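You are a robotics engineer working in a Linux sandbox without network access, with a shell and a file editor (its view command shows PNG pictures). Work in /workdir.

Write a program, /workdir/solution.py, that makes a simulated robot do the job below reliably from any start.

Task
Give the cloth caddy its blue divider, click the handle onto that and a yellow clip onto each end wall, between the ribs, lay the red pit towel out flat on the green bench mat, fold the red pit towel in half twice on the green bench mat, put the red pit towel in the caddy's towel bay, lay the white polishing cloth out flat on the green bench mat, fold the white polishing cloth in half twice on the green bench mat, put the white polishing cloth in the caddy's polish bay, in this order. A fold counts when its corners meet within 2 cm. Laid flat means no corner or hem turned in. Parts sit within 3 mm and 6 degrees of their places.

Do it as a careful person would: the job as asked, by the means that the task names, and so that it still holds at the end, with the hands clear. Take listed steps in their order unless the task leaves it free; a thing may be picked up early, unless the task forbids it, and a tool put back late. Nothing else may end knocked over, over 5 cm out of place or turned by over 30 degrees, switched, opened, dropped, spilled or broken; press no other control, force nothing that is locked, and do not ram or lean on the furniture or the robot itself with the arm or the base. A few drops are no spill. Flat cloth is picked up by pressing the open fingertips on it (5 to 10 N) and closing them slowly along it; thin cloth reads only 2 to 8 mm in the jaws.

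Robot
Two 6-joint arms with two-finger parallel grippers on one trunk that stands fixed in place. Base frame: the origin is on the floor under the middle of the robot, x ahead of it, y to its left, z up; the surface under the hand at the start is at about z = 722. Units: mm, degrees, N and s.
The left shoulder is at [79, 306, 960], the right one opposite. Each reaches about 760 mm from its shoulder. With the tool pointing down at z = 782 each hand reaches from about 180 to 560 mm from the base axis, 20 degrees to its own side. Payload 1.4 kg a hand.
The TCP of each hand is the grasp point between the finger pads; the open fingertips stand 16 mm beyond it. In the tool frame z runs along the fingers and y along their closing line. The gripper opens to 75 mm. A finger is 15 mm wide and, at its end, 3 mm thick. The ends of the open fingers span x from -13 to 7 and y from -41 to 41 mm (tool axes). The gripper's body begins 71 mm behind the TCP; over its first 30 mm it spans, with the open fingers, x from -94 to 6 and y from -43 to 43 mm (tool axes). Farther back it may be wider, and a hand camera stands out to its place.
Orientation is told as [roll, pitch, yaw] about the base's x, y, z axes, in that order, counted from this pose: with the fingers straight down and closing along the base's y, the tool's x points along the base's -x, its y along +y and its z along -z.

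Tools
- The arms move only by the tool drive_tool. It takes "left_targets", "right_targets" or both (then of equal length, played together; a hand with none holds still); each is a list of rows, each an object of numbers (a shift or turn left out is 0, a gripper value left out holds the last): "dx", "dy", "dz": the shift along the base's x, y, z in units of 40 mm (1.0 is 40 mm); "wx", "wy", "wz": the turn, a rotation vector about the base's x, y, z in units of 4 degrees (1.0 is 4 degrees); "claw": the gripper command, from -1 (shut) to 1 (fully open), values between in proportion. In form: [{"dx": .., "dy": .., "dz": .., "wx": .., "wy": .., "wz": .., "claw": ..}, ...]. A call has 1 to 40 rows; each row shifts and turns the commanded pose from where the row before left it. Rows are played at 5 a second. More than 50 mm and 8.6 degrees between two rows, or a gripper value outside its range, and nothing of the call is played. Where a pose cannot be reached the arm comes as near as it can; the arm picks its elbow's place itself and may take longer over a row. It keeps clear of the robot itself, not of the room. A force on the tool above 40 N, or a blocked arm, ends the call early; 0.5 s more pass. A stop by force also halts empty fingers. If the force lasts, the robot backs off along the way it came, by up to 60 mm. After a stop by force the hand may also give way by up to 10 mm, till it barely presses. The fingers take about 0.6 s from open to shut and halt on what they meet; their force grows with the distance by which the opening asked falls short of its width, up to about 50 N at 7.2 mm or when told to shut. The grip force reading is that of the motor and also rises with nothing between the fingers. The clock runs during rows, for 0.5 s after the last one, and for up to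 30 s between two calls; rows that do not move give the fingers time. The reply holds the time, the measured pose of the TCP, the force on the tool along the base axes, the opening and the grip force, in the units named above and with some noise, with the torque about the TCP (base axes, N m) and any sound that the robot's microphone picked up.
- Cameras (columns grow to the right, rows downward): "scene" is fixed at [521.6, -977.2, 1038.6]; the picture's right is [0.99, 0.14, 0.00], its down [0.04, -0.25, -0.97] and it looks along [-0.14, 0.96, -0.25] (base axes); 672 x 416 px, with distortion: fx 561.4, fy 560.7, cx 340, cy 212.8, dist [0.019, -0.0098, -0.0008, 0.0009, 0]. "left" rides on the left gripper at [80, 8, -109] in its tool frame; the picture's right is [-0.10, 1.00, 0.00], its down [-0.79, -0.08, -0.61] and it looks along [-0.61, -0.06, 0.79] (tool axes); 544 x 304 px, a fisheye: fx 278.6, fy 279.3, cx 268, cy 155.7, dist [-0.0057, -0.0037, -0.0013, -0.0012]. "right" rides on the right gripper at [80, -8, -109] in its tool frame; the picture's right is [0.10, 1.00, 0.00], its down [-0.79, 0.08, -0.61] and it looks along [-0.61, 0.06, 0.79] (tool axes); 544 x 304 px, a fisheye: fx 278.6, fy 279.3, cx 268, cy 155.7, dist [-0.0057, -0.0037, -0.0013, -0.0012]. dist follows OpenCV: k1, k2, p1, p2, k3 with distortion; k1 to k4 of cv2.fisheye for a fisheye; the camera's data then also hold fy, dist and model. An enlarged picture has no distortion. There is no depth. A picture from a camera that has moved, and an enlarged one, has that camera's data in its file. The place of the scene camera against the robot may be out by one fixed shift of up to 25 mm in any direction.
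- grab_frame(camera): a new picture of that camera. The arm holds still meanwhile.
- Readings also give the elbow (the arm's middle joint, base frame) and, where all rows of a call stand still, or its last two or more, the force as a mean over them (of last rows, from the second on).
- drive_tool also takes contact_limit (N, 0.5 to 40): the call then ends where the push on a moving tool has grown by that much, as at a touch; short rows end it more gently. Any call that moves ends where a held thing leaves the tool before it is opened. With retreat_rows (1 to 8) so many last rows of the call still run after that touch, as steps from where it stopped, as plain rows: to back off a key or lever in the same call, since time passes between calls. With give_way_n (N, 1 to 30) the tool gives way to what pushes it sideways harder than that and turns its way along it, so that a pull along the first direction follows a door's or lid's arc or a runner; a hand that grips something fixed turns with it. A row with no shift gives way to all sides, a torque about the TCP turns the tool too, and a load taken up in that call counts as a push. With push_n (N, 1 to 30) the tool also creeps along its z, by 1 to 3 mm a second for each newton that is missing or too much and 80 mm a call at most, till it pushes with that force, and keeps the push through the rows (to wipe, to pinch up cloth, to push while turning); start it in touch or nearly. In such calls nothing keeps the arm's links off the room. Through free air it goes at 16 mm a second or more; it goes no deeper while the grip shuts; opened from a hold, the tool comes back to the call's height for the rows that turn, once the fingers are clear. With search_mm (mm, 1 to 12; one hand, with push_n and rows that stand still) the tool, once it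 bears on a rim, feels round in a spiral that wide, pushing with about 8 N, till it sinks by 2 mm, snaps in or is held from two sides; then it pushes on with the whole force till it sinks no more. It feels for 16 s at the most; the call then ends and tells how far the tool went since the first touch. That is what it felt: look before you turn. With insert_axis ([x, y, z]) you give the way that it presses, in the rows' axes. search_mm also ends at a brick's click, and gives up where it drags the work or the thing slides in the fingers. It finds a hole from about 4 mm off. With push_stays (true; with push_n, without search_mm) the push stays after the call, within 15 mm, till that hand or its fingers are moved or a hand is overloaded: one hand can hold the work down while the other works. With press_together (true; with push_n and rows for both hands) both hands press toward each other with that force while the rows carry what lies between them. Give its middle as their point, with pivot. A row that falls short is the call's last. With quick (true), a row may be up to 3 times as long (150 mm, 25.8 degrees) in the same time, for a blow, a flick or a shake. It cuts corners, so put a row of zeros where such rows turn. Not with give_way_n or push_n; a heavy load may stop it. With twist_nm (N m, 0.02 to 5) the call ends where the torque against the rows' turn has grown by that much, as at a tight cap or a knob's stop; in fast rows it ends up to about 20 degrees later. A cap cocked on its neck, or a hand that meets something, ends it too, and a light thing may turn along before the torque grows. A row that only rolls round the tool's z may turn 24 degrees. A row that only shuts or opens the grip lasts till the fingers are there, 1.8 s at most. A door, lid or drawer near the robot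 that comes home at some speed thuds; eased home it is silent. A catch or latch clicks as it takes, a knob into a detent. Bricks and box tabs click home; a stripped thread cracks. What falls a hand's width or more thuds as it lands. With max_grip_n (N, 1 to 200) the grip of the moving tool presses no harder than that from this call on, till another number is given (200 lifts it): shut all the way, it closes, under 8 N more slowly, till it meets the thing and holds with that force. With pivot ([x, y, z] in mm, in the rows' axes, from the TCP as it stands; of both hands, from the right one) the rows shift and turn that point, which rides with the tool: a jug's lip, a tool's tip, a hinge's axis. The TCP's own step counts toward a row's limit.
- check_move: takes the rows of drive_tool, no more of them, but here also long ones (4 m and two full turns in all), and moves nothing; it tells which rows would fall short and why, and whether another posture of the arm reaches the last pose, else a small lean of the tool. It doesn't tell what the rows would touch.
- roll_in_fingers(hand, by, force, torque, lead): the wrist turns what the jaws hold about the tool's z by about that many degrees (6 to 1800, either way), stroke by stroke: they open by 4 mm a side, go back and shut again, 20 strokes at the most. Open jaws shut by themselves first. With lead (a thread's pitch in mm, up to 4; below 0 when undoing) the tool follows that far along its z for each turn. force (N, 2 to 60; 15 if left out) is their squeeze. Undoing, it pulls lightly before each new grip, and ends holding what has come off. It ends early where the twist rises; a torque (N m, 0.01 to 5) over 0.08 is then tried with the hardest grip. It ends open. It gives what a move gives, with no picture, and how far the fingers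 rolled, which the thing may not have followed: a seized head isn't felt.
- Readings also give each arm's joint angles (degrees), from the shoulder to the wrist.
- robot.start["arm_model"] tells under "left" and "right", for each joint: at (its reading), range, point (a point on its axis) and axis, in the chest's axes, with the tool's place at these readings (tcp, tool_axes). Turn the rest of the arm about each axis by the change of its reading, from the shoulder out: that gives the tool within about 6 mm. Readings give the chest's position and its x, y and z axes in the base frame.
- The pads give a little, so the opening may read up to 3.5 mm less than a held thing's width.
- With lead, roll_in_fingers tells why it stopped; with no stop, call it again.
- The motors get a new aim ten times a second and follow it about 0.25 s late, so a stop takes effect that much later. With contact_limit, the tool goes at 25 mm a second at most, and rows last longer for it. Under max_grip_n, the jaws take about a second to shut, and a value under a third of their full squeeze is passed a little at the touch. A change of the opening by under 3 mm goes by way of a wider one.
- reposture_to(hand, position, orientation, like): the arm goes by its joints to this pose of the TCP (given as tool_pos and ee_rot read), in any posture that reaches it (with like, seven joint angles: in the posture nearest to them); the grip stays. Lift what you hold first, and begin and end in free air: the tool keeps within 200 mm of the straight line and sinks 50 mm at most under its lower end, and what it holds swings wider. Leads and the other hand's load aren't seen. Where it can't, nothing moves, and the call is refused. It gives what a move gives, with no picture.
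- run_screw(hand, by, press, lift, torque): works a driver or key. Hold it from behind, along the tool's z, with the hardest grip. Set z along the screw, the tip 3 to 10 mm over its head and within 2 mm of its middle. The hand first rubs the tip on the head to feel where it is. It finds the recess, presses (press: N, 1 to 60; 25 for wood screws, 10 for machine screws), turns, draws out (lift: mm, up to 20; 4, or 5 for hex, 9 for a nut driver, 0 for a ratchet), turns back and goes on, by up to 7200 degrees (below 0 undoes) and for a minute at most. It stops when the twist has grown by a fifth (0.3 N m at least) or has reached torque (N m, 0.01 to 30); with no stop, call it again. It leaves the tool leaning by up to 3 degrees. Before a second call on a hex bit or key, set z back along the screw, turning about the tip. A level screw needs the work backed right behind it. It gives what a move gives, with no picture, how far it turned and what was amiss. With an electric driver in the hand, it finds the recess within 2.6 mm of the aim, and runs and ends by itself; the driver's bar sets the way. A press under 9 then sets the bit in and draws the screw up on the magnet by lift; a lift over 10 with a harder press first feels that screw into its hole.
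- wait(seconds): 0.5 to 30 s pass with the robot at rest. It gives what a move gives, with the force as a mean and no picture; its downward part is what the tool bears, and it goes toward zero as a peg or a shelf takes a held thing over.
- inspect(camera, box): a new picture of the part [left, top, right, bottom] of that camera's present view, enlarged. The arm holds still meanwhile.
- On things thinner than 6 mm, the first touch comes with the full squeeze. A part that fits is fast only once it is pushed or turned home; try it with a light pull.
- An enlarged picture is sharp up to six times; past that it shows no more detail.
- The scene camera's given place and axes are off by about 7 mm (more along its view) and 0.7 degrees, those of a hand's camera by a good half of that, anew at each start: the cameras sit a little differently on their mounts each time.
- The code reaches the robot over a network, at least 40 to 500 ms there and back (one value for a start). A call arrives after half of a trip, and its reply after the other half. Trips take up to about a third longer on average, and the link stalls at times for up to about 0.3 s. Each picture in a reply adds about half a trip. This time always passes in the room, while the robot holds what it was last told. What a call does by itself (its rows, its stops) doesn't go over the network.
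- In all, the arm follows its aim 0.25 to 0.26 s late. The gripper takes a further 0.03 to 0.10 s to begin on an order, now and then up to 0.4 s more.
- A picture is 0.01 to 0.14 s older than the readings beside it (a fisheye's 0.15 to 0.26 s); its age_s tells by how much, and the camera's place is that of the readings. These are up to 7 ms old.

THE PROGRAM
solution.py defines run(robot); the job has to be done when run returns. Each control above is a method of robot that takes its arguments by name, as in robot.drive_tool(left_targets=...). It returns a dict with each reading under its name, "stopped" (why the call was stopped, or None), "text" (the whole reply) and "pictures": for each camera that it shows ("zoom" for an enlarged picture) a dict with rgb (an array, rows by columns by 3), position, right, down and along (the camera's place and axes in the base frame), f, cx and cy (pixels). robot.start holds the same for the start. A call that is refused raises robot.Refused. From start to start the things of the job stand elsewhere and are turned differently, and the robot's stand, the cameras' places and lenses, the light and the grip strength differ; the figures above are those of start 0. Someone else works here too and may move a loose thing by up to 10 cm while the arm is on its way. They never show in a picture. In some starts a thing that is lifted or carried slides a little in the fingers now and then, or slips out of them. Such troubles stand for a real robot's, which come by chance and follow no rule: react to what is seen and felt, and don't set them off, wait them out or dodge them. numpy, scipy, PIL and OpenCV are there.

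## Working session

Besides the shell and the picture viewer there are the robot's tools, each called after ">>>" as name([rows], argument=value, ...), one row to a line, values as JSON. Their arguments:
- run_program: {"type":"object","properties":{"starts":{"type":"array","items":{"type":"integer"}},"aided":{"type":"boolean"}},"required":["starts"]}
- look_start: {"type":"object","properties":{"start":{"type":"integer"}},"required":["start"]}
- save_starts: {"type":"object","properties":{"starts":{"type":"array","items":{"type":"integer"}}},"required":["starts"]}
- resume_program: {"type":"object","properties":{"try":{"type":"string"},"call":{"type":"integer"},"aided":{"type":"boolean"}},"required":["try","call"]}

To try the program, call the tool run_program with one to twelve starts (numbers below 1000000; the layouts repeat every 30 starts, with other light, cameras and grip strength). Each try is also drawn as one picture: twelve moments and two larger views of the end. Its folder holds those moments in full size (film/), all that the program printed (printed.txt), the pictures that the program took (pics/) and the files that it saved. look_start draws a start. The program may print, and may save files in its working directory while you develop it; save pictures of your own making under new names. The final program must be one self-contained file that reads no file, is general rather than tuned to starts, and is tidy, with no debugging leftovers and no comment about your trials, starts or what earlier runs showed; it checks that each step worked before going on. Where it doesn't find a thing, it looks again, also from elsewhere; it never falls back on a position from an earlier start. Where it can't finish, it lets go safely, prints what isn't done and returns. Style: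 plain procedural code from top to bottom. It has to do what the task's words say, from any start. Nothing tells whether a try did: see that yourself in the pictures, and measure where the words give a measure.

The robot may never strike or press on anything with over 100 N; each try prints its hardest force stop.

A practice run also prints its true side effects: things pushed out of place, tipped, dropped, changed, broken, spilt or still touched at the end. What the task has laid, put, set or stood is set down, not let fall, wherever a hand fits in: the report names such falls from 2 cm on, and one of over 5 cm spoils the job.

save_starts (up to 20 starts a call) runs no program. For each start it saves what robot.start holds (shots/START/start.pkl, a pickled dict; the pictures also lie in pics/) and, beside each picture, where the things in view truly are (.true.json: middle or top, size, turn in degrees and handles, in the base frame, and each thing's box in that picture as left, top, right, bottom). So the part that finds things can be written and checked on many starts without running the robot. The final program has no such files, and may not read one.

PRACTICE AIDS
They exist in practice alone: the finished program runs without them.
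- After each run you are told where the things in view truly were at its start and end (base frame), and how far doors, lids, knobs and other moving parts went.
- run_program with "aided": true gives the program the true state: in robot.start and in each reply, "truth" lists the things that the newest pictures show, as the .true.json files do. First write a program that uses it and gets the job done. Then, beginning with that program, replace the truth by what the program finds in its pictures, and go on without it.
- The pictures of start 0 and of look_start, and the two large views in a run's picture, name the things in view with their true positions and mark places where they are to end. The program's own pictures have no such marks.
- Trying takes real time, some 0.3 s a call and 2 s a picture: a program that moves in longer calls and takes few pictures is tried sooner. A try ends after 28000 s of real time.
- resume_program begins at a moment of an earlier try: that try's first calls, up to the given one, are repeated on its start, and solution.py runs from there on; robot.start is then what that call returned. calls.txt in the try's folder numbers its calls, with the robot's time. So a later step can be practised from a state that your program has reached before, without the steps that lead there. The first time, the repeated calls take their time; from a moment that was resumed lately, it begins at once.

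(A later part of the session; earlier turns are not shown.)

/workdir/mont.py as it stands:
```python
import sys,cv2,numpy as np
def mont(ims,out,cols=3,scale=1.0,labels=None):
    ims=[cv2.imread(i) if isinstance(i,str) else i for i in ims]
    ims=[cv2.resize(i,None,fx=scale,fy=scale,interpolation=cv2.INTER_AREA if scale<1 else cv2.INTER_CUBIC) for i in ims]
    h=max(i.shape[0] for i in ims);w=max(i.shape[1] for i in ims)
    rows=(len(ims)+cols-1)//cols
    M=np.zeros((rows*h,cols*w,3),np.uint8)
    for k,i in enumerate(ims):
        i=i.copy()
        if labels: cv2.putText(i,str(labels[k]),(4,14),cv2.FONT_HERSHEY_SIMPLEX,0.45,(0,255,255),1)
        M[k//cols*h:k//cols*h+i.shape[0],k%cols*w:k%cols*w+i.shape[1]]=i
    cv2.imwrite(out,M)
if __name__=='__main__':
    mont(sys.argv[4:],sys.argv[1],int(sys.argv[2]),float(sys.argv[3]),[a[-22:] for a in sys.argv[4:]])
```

View /workdir/v/a.png

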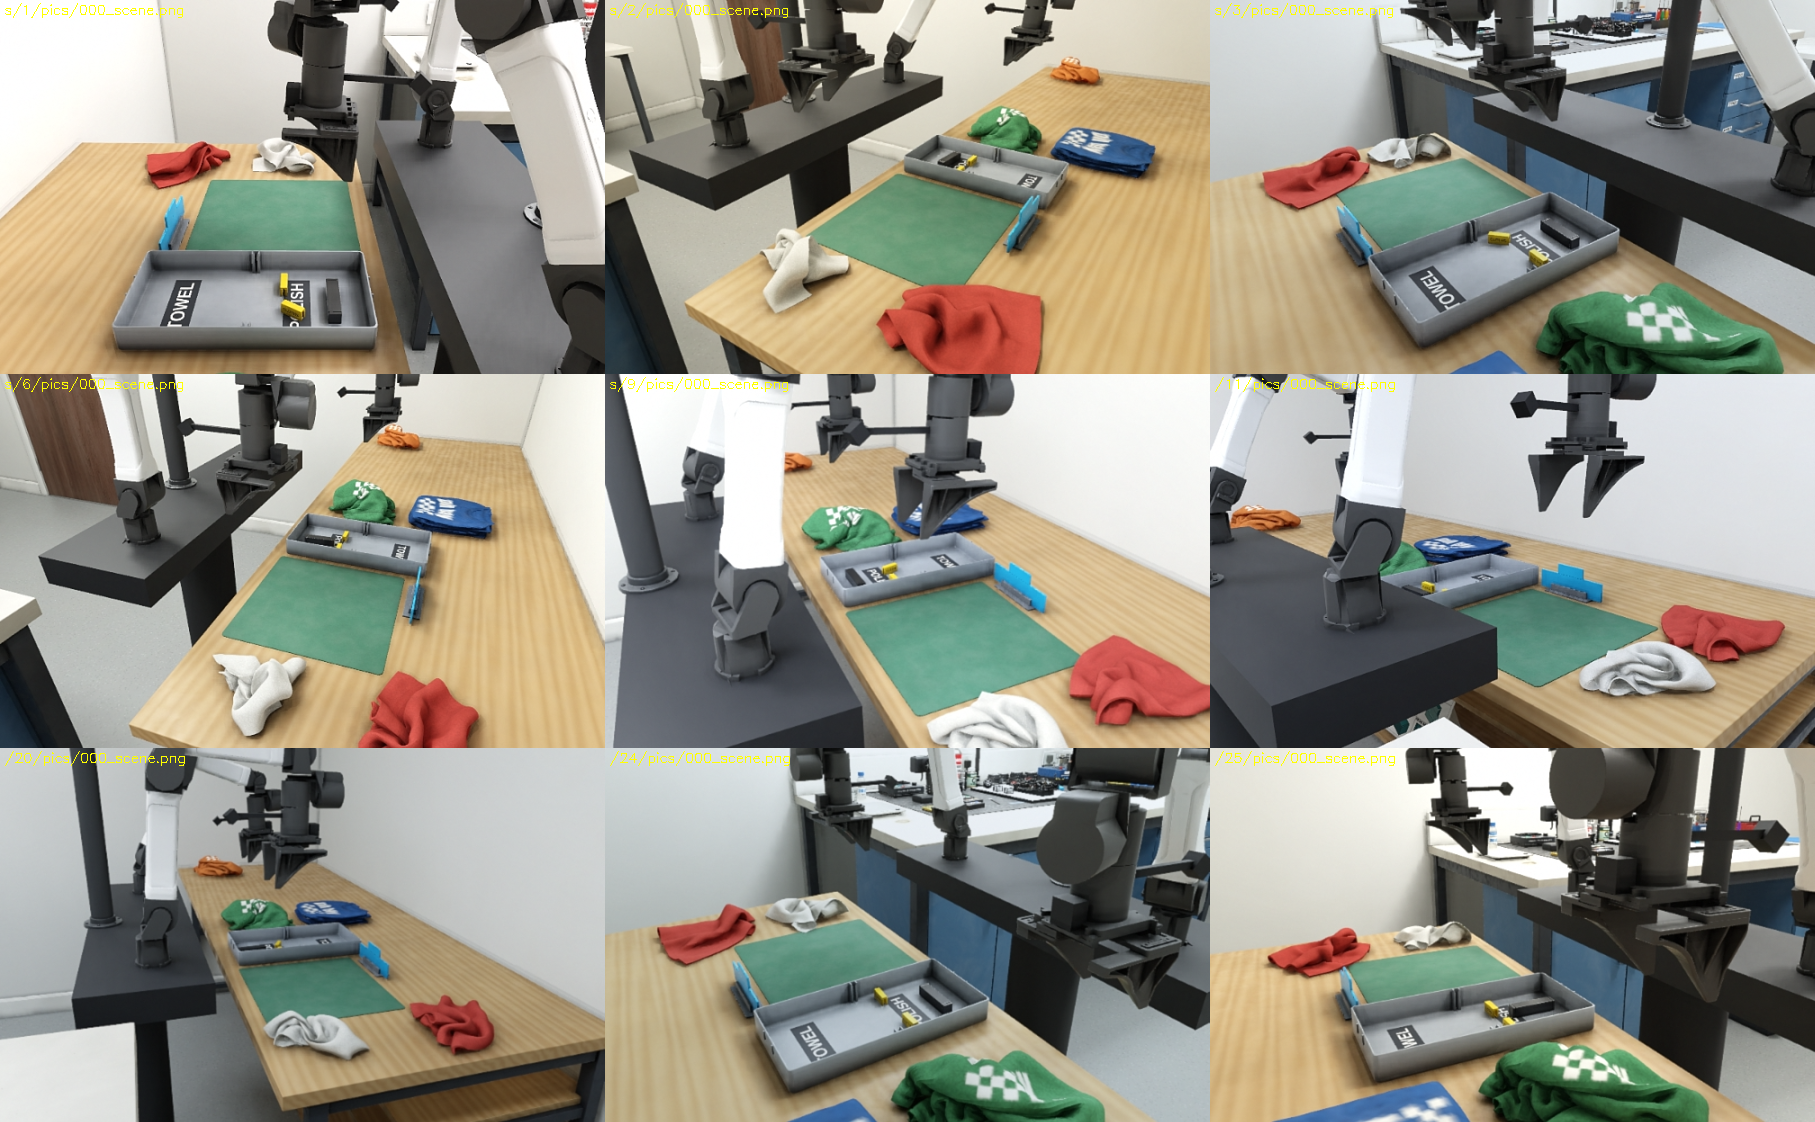

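View /workdir/v/b.png

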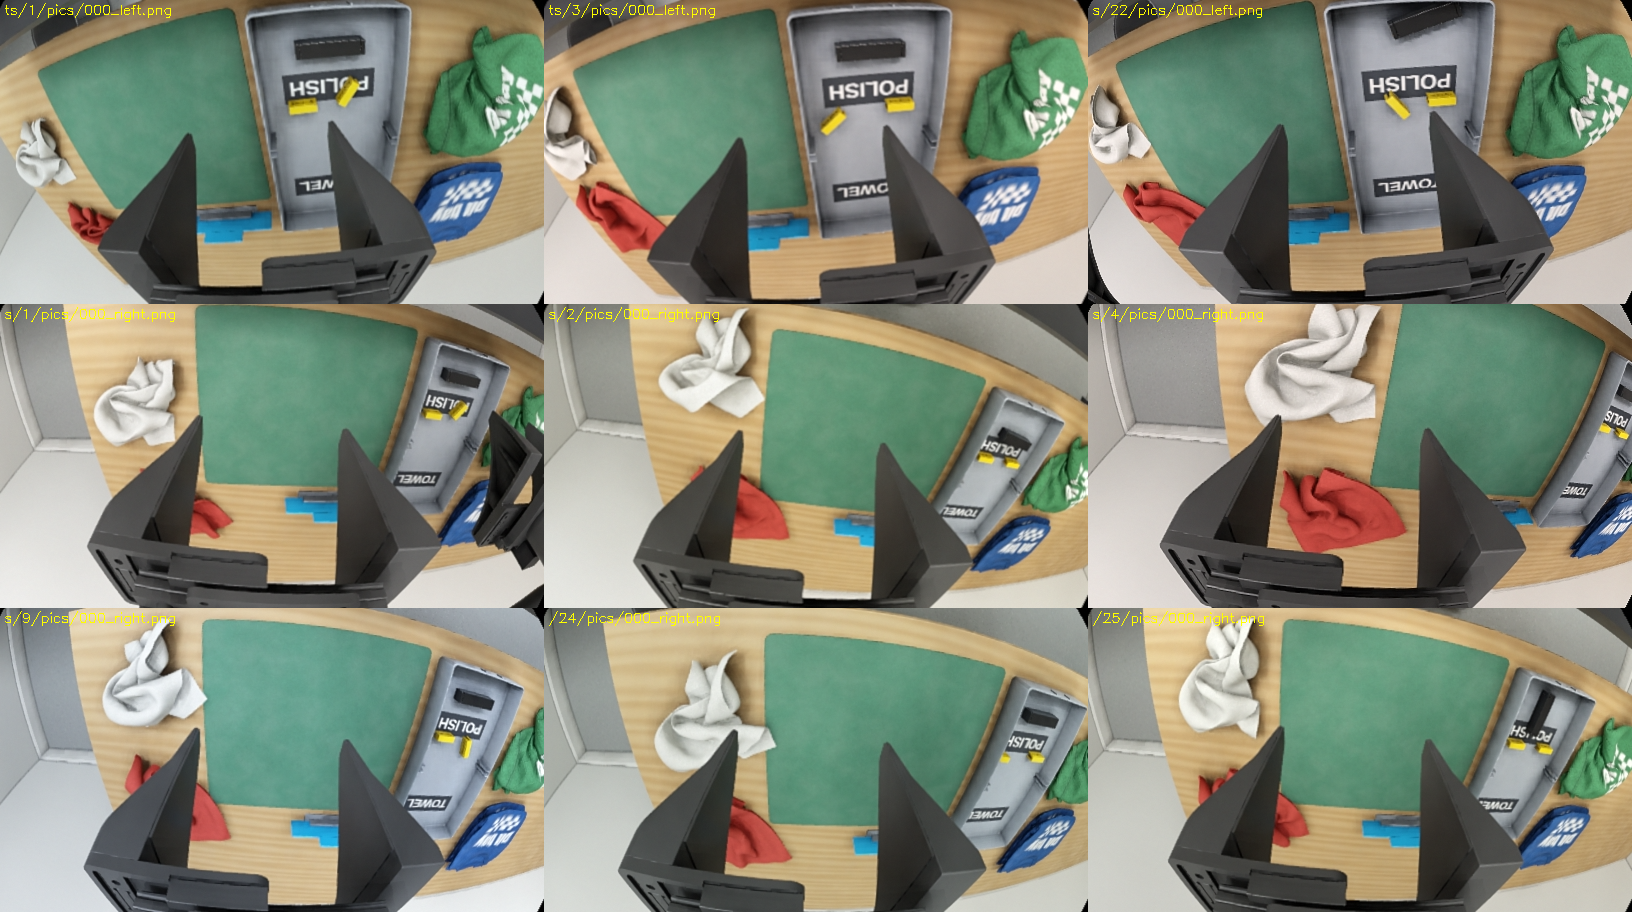

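```bash
cd /workdir; cat > t1.py <<'E'
import json,pickle,glob,numpy as np
for s in range(30):
    th={}
    for c in ['scene','left','right']:
        for t in json.load(open(f'shots/{s}/pics/000_{c}.true.json'))['things']:
            th[(t['name'],tuple(t.get('centre',t.get('top'))))]=t
    cad=[k[1] for k in th if k[0]=='cloth caddy'][0]
    o=f'{s:2d} cad {cad[0]:.0f},{cad[1]:.0f} |'
    for k in sorted(th):
        t=th[k]
        if k[0] in('carrying handle','yellow label clip'): o+=f' {k[0][0]}({k[1][0]-cad[0]:.0f},{k[1][1]-cad[1]:.0f},{t["yaw"]:.0f},t{t["tilt"]})'
        if k[0] in('red pit towel','white polishing cloth'): o+=f' {k[0][0]}({k[1][0]:.0f},{k[1][1]:.0f})'
    print(o)
E
python3 t1.py
cat > solution.py <<'E'
import numpy as np, pickle, time
from scipy.spatial.transform import Rotation as Rot
LOG=[]
R0=np.diag([-1.,1,-1])
def rot(rpy): return Rot.from_euler('xyz',rpy,degrees=True).as_matrix()@R0
def run(robot):
    last=[robot.start]
    def call(name,**k):
        t=time.time()
        r=getattr(robot,name)(**k)
        d={a:b for a,b in r.items() if a!='pictures'}
        d['pictures']={c:{a:b for a,b in p.items() if a!='rgb'} for c,p in r.get('pictures',{}).items()}
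        LOG.append((name,k,d))
        print('---',name,{a:(b if 'targets' not in a else len(b)) for a,b in k.items()},'real %.2f'%(time.time()-t),list(d['pictures']))
        print(r['text'] if len(LOG)<6 else [r.get(x) for x in ('time_s','stopped','left_tool_pos','left_ee_rot','left_wrist_force','right_tool_pos','right_ee_rot')])
        if 'left_tool_pos' in r: last[0]=r
        return r
    def go(h,p,rpy,step=25):
        p0=np.array(last[0][h+'_tool_pos']);Ra=rot(last[0][h+'_ee_rot'])
        d=np.array(p)-p0;w=Rot.from_matrix(rot(rpy)@Ra.T).as_rotvec(degrees=True)
        n=int(max(np.linalg.norm(d)/step,np.linalg.norm(w)/6))+1
        row=dict(zip(['dx','dy','dz','wx','wy','wz'],[float(x) for x in list(d/40/n)+list(w/4/n)]))
        print('GO',h,p,rpy)
        return call('drive_tool',**{h+'_targets':[row]*n})
    print(robot.start.keys(), dir(robot))
    go('left',[380,93,880],[0,0,0])
    call('grab_frame',camera='left')
    call('inspect',camera='left',box=[200,40,340,120])
    call('drive_tool',left_targets=[{}]*3)
    call('check_move',left_targets=[{'dx':8}])
    call('drive_tool',left_targets=[{}]*3)
    call('drive_tool',left_targets=[{'dz':0.025}]*3)
    call('drive_tool',left_targets=[{'dz':0.025}]*3)
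    call('drive_tool',left_targets=[{'dz':0.025}]*3)
    call('drive_tool',left_targets=[{'dz':-0.025}]*3)
    call('drive_tool',left_targets=[{'dz':-0.025}]*3)
    call('drive_tool',left_targets=[{'dz':-0.025}]*3)
    go('left',[340,93,820],[0,0,0])
    call('grab_frame',camera='left')
    call('inspect',camera='left',box=[180,40,360,220])
    go('left',[460,93,830],[0,0,-90])
    call('grab_frame',camera='left')
    call('inspect',camera='left',box=[200,150,340,250])
    go('left',[380,250,900],[0,0,0])
    go('right',[500,-100,850],[0,-20,0])
    call('grab_frame',camera='right')
    call('inspect',camera='right',box=[160,100,380,230])
    call('inspect',camera='scene',box=[270,180,400,260])
    call('inspect',camera='scene',box=[400,190,520,300])
    go('right',[560,-440,900],[0,-20,0])
    call('grab_frame',camera='right')
    call('inspect',camera='right',box=[160,30,380,200])
    go('right',[380,-440,900],[0,0,0])
    call('grab_frame',camera='right')
    call('inspect',camera='right',box=[160,0,380,170])
    pickle.dump(LOG,open('log.pkl','wb'))
E
```

```text
 0 cad 460,93 | c(-125,0,-90,t0) r(673,-449) w(355,-444) y(-48,38,-90,t0) y(-34,-39,91,t0)
 1 cad 410,43 | c(-125,0,-90,t0) r(607,-461) w(372,-487) y(-63,21,147,t0) y(-48,-38,-90,t0)
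 2 cad 460,93 | c(-100,11,-96,t0) r(631,-401) w(337,-419) y(-48,-38,-90,t0) y(-48,38,-90,t0)
 3 cad 410,43 | c(-125,0,-90,t0) r(543,-477) w(321,-480) y(-48,38,-90,t0) y(-33,-51,-49,t0)
 4 cad 410,43 | c(-125,0,-90,t0) r(609,-449) w(357,-480) y(-48,-38,-90,t0) y(-48,38,-90,t0)
 5 cad 460,93 | c(-125,0,-90,t0) r(590,-450) w(351,-456) y(-63,-24,35,t0) y(-48,38,-90,t0)
 6 cad 460,43 | c(-108,-10,-176,t0) r(655,-497) w(399,-492) y(-48,-38,-90,t0) y(-48,38,-90,t0)
 7 cad 410,93 | c(-122,-17,-16,t0) r(594,-452) w(303,-438) y(-47,-2,-122,t0) y(-42,-61,-1,t0)
 8 cad 460,93 | c(-134,9,-132,t0) r(643,-384) w(357,-440) y(-31,-36,-141,t0) y(-15,27,1,t0)
 9 cad 460,93 | c(-125,0,-90,t0) r(596,-425) w(363,-426) y(-48,-38,-90,t0) y(-34,22,-166,t0)
10 cad 460,43 | c(-125,0,-90,t0) r(610,-511) w(364,-480) y(-63,-56,123,t0) y(-60,-5,175,t0)
11 cad 460,43 | c(-95,14,-88,t0) r(630,-479) w(400,-476) y(-48,-38,-90,t0) y(-48,38,-90,t0)
12 cad 410,43 | c(-125,0,-90,t0) r(603,-456) w(351,-498) y(-48,-38,-90,t0) y(-48,38,-90,t0)
13 cad 460,93 | c(-136,-18,-90,t0) r(594,-380) w(353,-447) y(-65,-41,71,t0) y(-48,38,-90,t0)
14 cad 460,93 | c(-125,0,-90,t0) r(610,-399) w(406,-437) y(-64,-57,2,t0) y(-48,38,-90,t0)
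15 cad 410,43 | c(-125,0,-90,t0) r(612,-497) w(380,-501) y(-48,-38,-90,t0) y(-48,38,-90,t0)
16 cad 460,93 | c(-125,0,-90,t0) r(657,-385) w(421,-468) y(-68,29,-100,t0) y(-48,-38,-90,t0)
17 cad 510,93 | c(-125,0,-90,t0) r(667,-418) w(445,-463) y(-66,-44,-61,t0) y(-66,17,76,t0)
18 cad 410,93 | c(-125,0,-90,t0) r(618,-464) w(303,-451) y(-48,-38,-90,t0) y(-48,38,-90,t0)
19 cad 410,43 | c(-125,0,-90,t0) r(617,-459) w(390,-507) y(-58,-28,-179,t0) y(-48,38,-90,t0)
20 cad 460,43 | c(-127,-8,-177,t0) r(644,-502) w(348,-461) y(-48,-38,-90,t0) y(-43,14,59,t0)
21 cad 410,43 | c(-104,-14,-142,t0) r(580,-441) w(342,-482) y(-48,38,-90,t0) y(-32,-70,-38,t0)
22 cad 410,93 | c(-153,17,-72,t0) r(548,-412) w(331,-421) y(-48,38,-90,t0) y(-44,-19,37,t0)
23 cad 410,43 | c(-125,0,-90,t0) r(560,-455) w(304,-498) y(-48,-38,-90,t0) y(-48,38,-90,t0)
24 cad 510,93 | c(-125,0,-90,t0) r(667,-427) w(436,-417) y(-48,38,-90,t0) y(-43,-58,-94,t0)
25 cad 460,-7 | c(-114,-12,-2,t0) r(622,-510) w(358,-521) y(-48,-38,-90,t0) y(-48,38,-90,t0)
26 cad 410,43 | c(-125,0,-90,t0) r(544,-430) w(345,-521) y(-48,-38,-90,t0) y(-48,38,-90,t0)
27 cad 460,93 | c(-125,0,-90,t0) r(623,-420) w(349,-442) y(-48,-38,-90,t0) y(-32,25,-108,t0)
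28 cad 410,43 | c(-125,0,-90,t0) r(632,-489) w(324,-478) y(-64,-41,81,t0) y(-48,38,-90,t0)
29 cad 510,43 | c(-138,1,-93,t0) r(635,-517) w(416,-490) y(-48,-38,-90,t0) y(-48,38,-90,t0)
```

>>> run_program(starts=[0], aided=true)

```text
start 0: the program ran to its end; ended at 45 s after 30 calls; force stops 0; side effects: none; picture: runs/003_start0/film.png
truly, at the start (base frame, mm): blue divider middle [625.0, -100.0, 757.0], turned -90.0 degrees; carrying handle middle [335.0, 93.0, 736.0], turned -90.0 degrees; yellow label clip middle [412.0, 131.0, 735.0], turned -90.0 degrees; yellow label clip middle [426.0, 54.0, 735.0], turned 91.0 degrees; red pit towel middle [673.0, -449.0, 739.0], its own corners [[630.0, -424.0, 725.0], [612.0, -538.0, 728.0], [759.0, -400.0, 725.0], [642.0, -322.0, 726.0]], 40% lying open; green bench mat top [435.0, -175.0, 724.0], turned -90.0 degrees; caddy's towel bay top [549.0, 93.0, 726.0], turned -90.0 degrees; white polishing cloth middle [355.0, -444.0, 739.0], its own corners [[276.0, -385.0, 742.0], [272.0, -447.0, 736.0], [431.0, -481.0, 723.0], [404.0, -357.0, 723.0]], 25% lying open; caddy's polish bay top [371.0, 93.0, 726.0], turned -90.0 degrees; green club t-shirt middle [418.0, 356.0, 748.0], its own corners (two of the hem, then the upper outer ends) [[524.0, 305.0, 724.0], [429.0, 400.0, 724.0], [426.0, 369.0, 728.0], [461.0, 267.0, 723.0]], the middle of its top edge [352.0, 372.0, 726.0], 22% lying open; folded blue t-shirt middle [688.0, 364.0, 753.0], turned -89.0 degrees; folded blue t-shirt middle [685.0, 367.0, 732.0], turned -91.0 degrees; cloth caddy middle [460.0, 93.0, 744.0], turned -90.0 degrees
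truly, at the end (base frame, mm): blue divider middle [625.0, -100.0, 757.0], turned -90.0 degrees; carrying handle middle [335.0, 93.0, 736.0], turned -90.0 degrees; yellow label clip middle [412.0, 131.0, 735.0], turned -90.0 degrees; yellow label clip middle [426.0, 54.0, 735.0], turned 91.0 degrees; red pit towel middle [673.0, -449.0, 739.0], its own corners [[630.0, -424.0, 725.0], [612.0, -538.0, 728.0], [759.0, -400.0, 725.0], [642.0, -322.0, 726.0]], 40% lying open; green bench mat top [435.0, -175.0, 724.0], turned -90.0 degrees; caddy's towel bay top [549.0, 93.0, 726.0], turned -90.0 degrees; white polishing cloth middle [355.0, -444.0, 739.0], its own corners [[276.0, -385.0, 742.0], [272.0, -447.0, 736.0], [431.0, -481.0, 723.0], [404.0, -357.0, 723.0]], 25% lying open; caddy's polish bay top [371.0, 93.0, 726.0], turned -90.0 degrees; green club t-shirt middle [418.0, 356.0, 748.0], its own corners (two of the hem, then the upper outer ends) [[524.0, 305.0, 724.0], [429.0, 400.0, 724.0], [426.0, 369.0, 728.0], [461.0, 267.0, 723.0]], the middle of its top edge [352.0, 372.0, 726.0], 22% lying open; cloth caddy middle [460.0, 93.0, 744.0], turned -90.0 degrees; folded blue t-shirt middle [688.0, 364.0, 753.0], turned -89.0 degrees; folded blue t-shirt middle [685.0, 367.0, 732.0], turned -91.0 degrees
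 {'left_targets': 4} real 1.12 []
[19.1, None, [336.9, 96.6, 815.2], [0.7, 1.6, 0.0], [1.7, -0.3, 0.3], [318.0, -292.5, 1002.9], [0.5, -0.2, 0.0]]
--- grab_frame {'camera': 'left'} real 1.65 ['left']
[None, None, None, None, None, None, None]
--- inspect {'camera': 'left', 'box': [180, 40, 360, 220]} real 1.20 ['zoom']
[None, None, None, None, None, None, None]
GO left [460, 93, 830] [0, 0, -90]
--- drive_tool {'left_targets': 16} real 2.71 []
[24.5, None, [463.3, 87.2, 833.3], [0.7, -1.5, -87.4], [-6.6, 3.8, -0.5], [318.0, -292.5, 1002.9], [0.5, -0.2, 0.0]]
--- grab_frame {'camera': 'left'} real 2.07 ['left']
[None, None, None, None, None, None, None]
--- inspect {'camera': 'left', 'box': [200, 150, 340, 250]} real 1.07 ['zoom']
[None, None, None, None, None, None, None]
GO left [380, 250, 900] [0, 0, 0]
--- drive_tool {'left_targets': 15} real 2.59 []
[29.7, None, [384.3, 253.1, 888.3], [-0.6, 0.4, -3.9], [5.6, -0.4, 0.3], [318.0, -292.5, 1002.9], [0.5, -0.2, 0.0]]
GO right [500, -100, 850] [0, -20, 0]
--- drive_tool {'right_targets': 13} real 2.70 []
[33.2, None, [383.6, 252.7, 888.2], [-0.6, 0.6, -2.7], [5.3, -0.5, -0.5], [491.1, -104.4, 853.2], [0.0, -18.4, 0.6]]
--- grab_frame {'camera': 'right'} real 1.44 ['right']
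[None, None, None, None, None, None, None]
--- inspect {'camera': 'right', 'box': [160, 100, 380, 230]} real 1.18 ['zoom']
[None, None, None, None, None, None, None]
--- inspect {'camera': 'scene', 'box': [270, 180, 400, 260]} real 1.16 ['zoom']
[None, None, None, None, None, None, None]
--- inspect {'camera': 'scene', 'box': [400, 190, 520, 300]} real 1.14 ['zoom']
[None, None, None, None, None, None, None]
GO right [560, -440, 900] [0, -20, 0]
--- drive_tool {'right_targets': 14} real 2.46 []
[39.5, None, [383.2, 252.9, 888.2], [-0.6, 0.6, -2.7], [4.6, -0.5, -0.6], [573.2, -437.8, 904.7], [-1.0, -23.5, -1.5]]
--- grab_frame {'camera': 'right'} real 1.42 ['right']
[None, None, None, None, None, None, None]
--- inspect {'camera': 'right', 'box': [160, 30, 380, 200]} real 1.24 ['zoom']
[None, None, None, None, None, None, None]
GO right [380, -440, 900] [0, 0, 0]
--- drive_tool {'right_targets': 8} real 2.03 []
[43.2, None, [382.9, 253.2, 888.4], [-0.6, 0.6, -2.7], [4.2, -1.0, -0.8], [381.3, -434.9, 885.1], [2.0, 1.8, 0.3]]
--- grab_frame {'camera': 'right'} real 1.30 ['right']
[None, None, None, None, None, None, None]
--- inspect {'camera': 'right', 'box': [160, 0, 380, 170]} real 1.31 ['zoom']
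[None, None, None, None, None, None, None]
```

```bash
cd /workdir; ls runs/003_start0 runs/003_start0/pics; head -95 runs/003_start0/printed.txt | cut -c1-400; cat runs/003_start0/calls.txt | cut -c1-150 | head -12; cat runs/003_start0/pics/*zoom.json | head -c 600; python3 -c "
import cv2,glob
for f in sorted(glob.glob('runs/003_start0/pics/*.png')): print(f,cv2.imread(f).shape)"
```

```text
runs/003_start0:
calls.txt
film
film.png
log.pkl
pics
printed.txt
solution.py

runs/003_start0/pics:
000_left.json
000_left.png
000_right.json
000_right.png
000_scene.json
000_scene.png
002_left.json
002_left.png
003_zoom.json
003_zoom.png
017_left.json
017_left.png
018_zoom.json
018_zoom.png
021_left.json
021_left.png
022_zoom.json
022_zoom.png
026_right.json
026_right.png
027_zoom.json
027_zoom.png
028_zoom.json
028_zoom.png
030_zoom.json
030_zoom.png
032_right.json
032_right.png
033_zoom.json
033_zoom.png
036_right.json
036_right.png
037_zoom.json
037_zoom.png
dict_keys(['stopped', 'text', 'time_s', 'left_tool_pos', 'left_ee_rot', 'left_wrist_force', 'left_moment', 'left_opening', 'left_grasp_force', 'left_joint angles', 'left_elbow', 'right_tool_pos', 'right_ee_rot', 'right_wrist_force', 'right_moment', 'right_opening', 'right_grasp_force', 'right_joint angles', 'right_elbow', 'chest position', 'chest axes', 'truth', 'pictures', 'arm_model']) ['Refused
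GO left [380, 93, 880] [0, 0, 0]
--- drive_tool {'left_targets': 14} real 2.31 []
time_s: 3.5
left_tool_pos: [377.6, 96.1, 882.2]
left_ee_rot: [-0.4, -0.1, -1.3]
left_wrist_force: [-4.4, 2.4, -0.4]
left_moment: [0.04, -0.01, -0.08]
left_opening: 74.8
left_grasp_force: 0.1
left_joint angles: [29.4, 34.3, 0.0, 82.2, 63.2, 89.7, 28.2]
left_elbow: [207.1, 216.5, 1177.6]
right_tool_pos: [318.0, -292.5, 1002.9]
right_ee_rot: [0.5, -0.2, 0.0]
right_wrist_force: [-0.5, -0.2, -0.6]
right_moment: [0.01, 0.01, 0.01]
right_opening: 75.3
right_grasp_force: 0.2
right_joint angles: [1.2, 6.5, 0.0, 92.5, 80.8, 89.5, 1.2]
right_elbow: [111.0, -297.1, 1226.2]
left joints allow a turn about the tool's z of: [150.0, -90.0]
chest position: [0.1, 0.1, 959.9]
chest axes: [[1.0, 0.0, 0.0], [0.0, 1.0, 0.0], [0.0, 0.0, 1.0]]
--- grab_frame {'camera': 'left'} real 1.40 ['left']
taken
--- inspect {'camera': 'left', 'box': [200, 40, 340, 120]} real 1.29 ['zoom']
3.57 times; it has an f, cx and cy of its own
--- drive_tool {'left_targets': 3} real 1.04 []
time_s: 6.3
left_tool_pos: [377.8, 94.1, 882.3]
left_ee_rot: [-0.4, -0.1, -0.6]
left_wrist_force: [-4.8, 2.8, -1.6]
left_mean force: [-5.18, 3.01, -0.99]
left_moment: [-0.05, -0.02, -0.08]
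left_opening: 74.8
left_grasp_force: 0.0
left_joint angles: [29.6, 34.3, 0.0, 82.1, 63.3, 89.7, 29.0]
left_elbow: [207.1, 216.5, 1177.6]
right_tool_pos: [318.0, -292.5, 1002.9]
right_ee_rot: [0.5, -0.2, 0.0]
right_wrist_force: [0.3, 0.1, 0.6]
right_mean force: [0.06, -0.01, 0.1]
right_moment: [-0.01, 0.01, 0.02]
right_opening: 75.3
right_grasp_force: 0.1
right_joint angles: [1.2, 6.5, 0.0, 92.5, 80.8, 89.5, 1.2]
right_elbow: [111.0, -297.1, 1226.2]
left joints allow a turn about the tool's z of: [150.0, -90.0]
chest position: [0.1, 0.1, 959.9]
chest axes: [[1.0, 0.0, 0.0], [0.0, 1.0, 0.0], [0.0, 0.0, 1.0]]
--- check_move {'left_targets': 1} real 0.72 []
left hand would fall short: row 1 (row 1: joint 4 at its end (1 is at the shoulder); short by 218.0 mm and 0.0 degrees; no clear posture reaches the last pose from here)
--- drive_tool {'left_targets': 3} real 0.91 []
[8.2, None, [377.9, 94.0, 882.3], [-0.4, -0.2, -0.6], [-5.2, 2.5, -0.7], [318.0, -292.5, 1002.9], [0.5, -0.2, 0.0]]
--- drive_tool {'left_targets': 3} real 0.93 []
[9.8, None, [378.2, 93.9, 883.7], [-0.4, -0.2, -0.6], [-5.4, 4.0, -0.9], [318.0, -292.5, 1002.9], [0.5, -0.2, 0.0]]
--- drive_tool {'left_targets': 3} real 0.93 []
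[11.3, None, [378.2, 93.7, 886.4], [-0.4, -0.1, -0.6], [-4.7, 2.5, -0.8], [318.0, -292.5, 1002.9], [0.5, -0.2, 0.0]]
--- drive_tool {'left_targets': 3} real 0.93 []
[12.8, None, [377.4, 94.1, 887.6], [-0.2, 0.1, -0.6], [-3.2, 2.3, -0.8], [318.0, -292.5, 1002.9], [0.5, -0.2, 0.0]]
--- drive_tool {'left_targets': 3} real 1.47 []
[14.3, None, [377.7, 94.1, 887.6], [-0.2, 0.1, -0.6], [-2.4, 1.2, -0.5], [318.0, -292.5, 1002.9], [0.5, -0.2, 0.0]]
--- drive_tool {'left_targets': 3} real 0.93 []
[15.9, None, [377.9, 93.9, 887.5], [-0.3, 0.0, -0.6], [-2.3, 1.6, 0.4], [318.0, -292.5, 1002.9], [0.5, -0.2, 0.0]]
--- drive_tool {'left_targets': 3} real 0.95 []
[17.4, None, [378.6, 93.6, 887.1], [-0.3, -0.1, -0.5], [-1.8, 1.2, 0.6], [318.0, -292.5, 1002.9], [0.5, -0.2, 0.0]]
GO left [340, 93, 820] [0, 0, 0]
--- drive_tool {'left_targets': 4} real 1.12 []
[19.1, None, [336.9, 96.6, 815.2], [0.7, 1.6, 0.0], [1.7, -0.3, 0.3], [318.0, -292.5, 1002.9], [0.5, -0.2, 0.0]]
--- grab_frame {'camera': 'left'} real 1.65 ['left']
[None, None, None, None, None, None, None]
--- inspect {'camera': 'left', 'box': [180, 40, 360, 220]} real 1.20 ['zoom']
[None, None, None, None, None, None, None]
GO left [460, 93, 830] [0, 0, -90]
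--- drive_tool {'left_targets': 16} real 2.71 []
[24.5, None, [463.3, 87.2, 833.3], [0.7, -1.5, -87.4], [-6.6, 3.8, -0.5], [318.0, -292.5, 1002.9], [0.5, -0.2, 0.0]]
--- grab_frame {'camera': 'left'} real 2.07 ['left']
[None, None, None, None, None, None, None]
--- inspect {'camera': 'left', 'box': [200, 150, 340, 250]} real 1.07 ['zoom']
[None, None, None, None, None, None, None]
GO left [380, 250, 900] [0, 0, 0]
--- drive_tool {'left_targets': 15} real 2.59 []
[29.7, None, [384.3, 253.1, 888.3], [-0.6, 0.4, -3.9], [5.6, -0.4, 0.3], [318.0, -292.5, 1002.9], [0.5, -0.2, 0.0]]
GO right [500, -100, 850] [0, -20, 0]
--- drive_tool {'right_targets': 13} real 2.70 []
[33.2, None, [383.6, 252.7, 888.2], [-0.6, 0.6, -2.7], [5.3, -0.5, -0.5], [491.1, -104.4, 853.2], [0.0, -18.4, 0.6]]
--- grab_frame {'camera': 'right'} real 1.44 ['right']
[None, None, None, None, None, None, None]
--- inspect {'camera': 'right', 'box': [160, 100, 380, 230]} real 1.18 ['zoom']
[None, None, None, None, None, None, None]
--- inspect {'camera': 'scene', 'box': [270, 180, 400, 260]} real 1.16 ['zoom']
[None, None, None, None, None, None, None]
--- inspect {'camera': 'scene', 'box': [400, 190, 520, 300]} real 1.14 ['zoom']
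[None, None, None, None, None, None, None]
GO right [560, -440, 900] [0, -20, 0]
1 3.5 s drive_tool
2 4.0 s grab_frame
3 4.6 s inspect
4 6.3 s drive_tool
5 6.7 s check_move
6 8.2 s drive_tool
7 9.8 s drive_tool
8 11.3 s drive_tool
9 12.8 s drive_tool
10 14.3 s drive_tool
11 15.9 s drive_tool
12 17.4 s drive_tool
{"position": [297.7, 102.1, 990.7], "right": [0.1096, 0.994, -0.0067], "down": [0.7854, -0.0824, 0.6135], "along": [0.6092, -0.0725, -0.7897], "f": 994.6, "cx": 263.6, "cy": 560.1, "age_s": 0.197}{"position": [262.5, 99.5, 923.1], "right": [0.0945, 0.9955, -0.0018], "down": [0.7931, -0.0741, 0.6046], "along": [0.6018, -0.0585, -0.7965], "f": 761.5, "cx": 265.2, "cy": 353.8, "age_s": 0.208}{"position": [469.9, 169.6, 939.8], "right": [0.9966, -0.0812, 0.0088], "down": [-0.0685, -0.7728, 0.6309], "along": [-0.0445, -0.6294, -0.7758], "f": 1016.5, "cx": 263.7, "cy": 99.5, "age_s": 0.192}{"positioruns/003_start0/pics/000_left.png (304, 544, 3)
runs/003_start0/pics/000_right.png (304, 544, 3)
runs/003_start0/pics/000_scene.png (416, 672, 3)
runs/003_start0/pics/002_left.png (304, 544, 3)
runs/003_start0/pics/003_zoom.png (544, 544, 3)
runs/003_start0/pics/017_left.png (304, 544, 3)
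runs/003_start0/pics/018_zoom.png (544, 544, 3)
runs/003_start0/pics/021_left.png (304, 544, 3)
runs/003_start0/pics/022_zoom.png (544, 544, 3)
runs/003_start0/pics/026_right.png (304, 544, 3)
runs/003_start0/pics/027_zoom.png (544, 544, 3)
runs/003_start0/pics/028_zoom.png (416, 672, 3)
runs/003_start0/pics/030_zoom.png (416, 672, 3)
runs/003_start0/pics/032_right.png (304, 544, 3)
runs/003_start0/pics/033_zoom.png (544, 544, 3)
runs/003_start0/pics/036_right.png (304, 544, 3)
runs/003_start0/pics/037_zoom.png (544, 544, 3)
```

View /workdir/runs/003_start0/film.png

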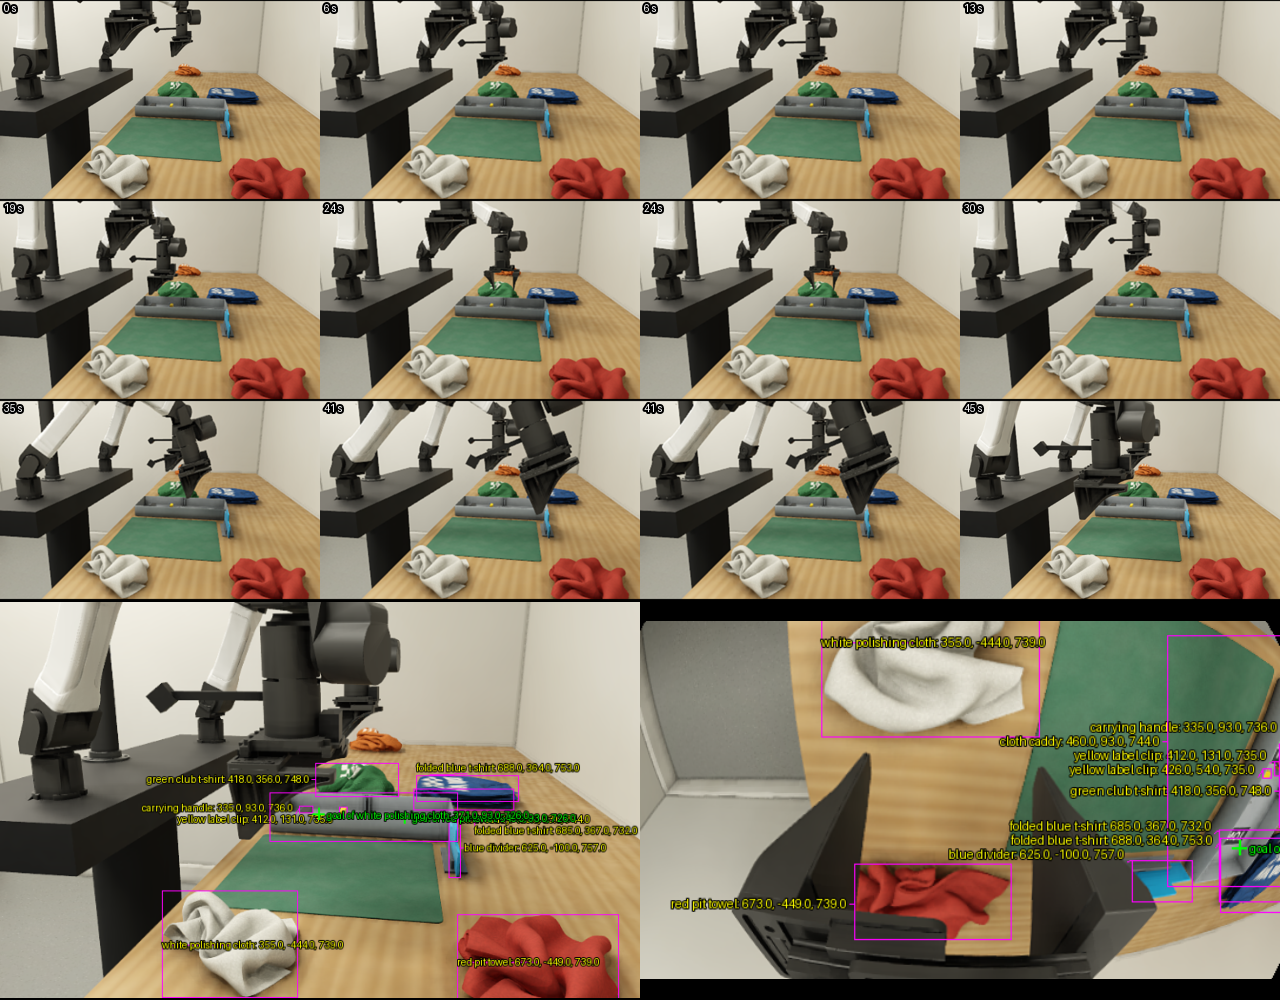

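```bash
cd /workdir; P=runs/003_start0/pics; python3 mont.py v/a.png 3 1 $P/003_zoom.png $P/018_zoom.png $P/022_zoom.png $P/027_zoom.png $P/028_zoom.png $P/030_zoom.png $P/033_zoom.png $P/037_zoom.png $P/021_left.png; python3 -c "
import pickle
L=pickle.load(open('runs/003_start0/log.pkl','rb'))
print(L[1][2].keys()); print(L[0][2]['truth'][:2] if isinstance(L[0][2]['truth'],list) else L[0][2]['truth'])"; head -1 runs/003_start0/printed.txt | cut -c400-
```

```text
dict_keys(['stopped', 'text', 'taken', 'truth', 'pictures'])
[{'name': 'blue divider', 'centre': [625.0, -100.0, 757.0], 'size': [171.0, 4.0, 62.0], 'yaw': -90.0, 'tilt': 0, 'foot_top_z': [726.0, 788.0]}, {'name': 'carrying handle', 'centre': [335.0, 93.0, 736.0], 'size': [82.0, 20.0, 20.0], 'yaw': -90.0, 'tilt': 0, 'foot_top_z': [726.0, 746.0]}]
d', '__class__', '__delattr__', '__dict__', '__dir__', '__doc__', '__eq__', '__firstlineno__', '__format__', '__ge__', '__getattr__', '__getattribute__', '__getstate__', '__gt__', '__hash__', '__init__', '__init_subclass__', '__le__', '__lt__', '__module__', '__ne__', '__new__', '__reduce__', '__reduce_ex__', '__repr__', '__setattr__', '__sizeof__', '__static_attributes__', '__str__', '__subclasshook__', '__weakref__', '_answer', '_n', 'start']
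```

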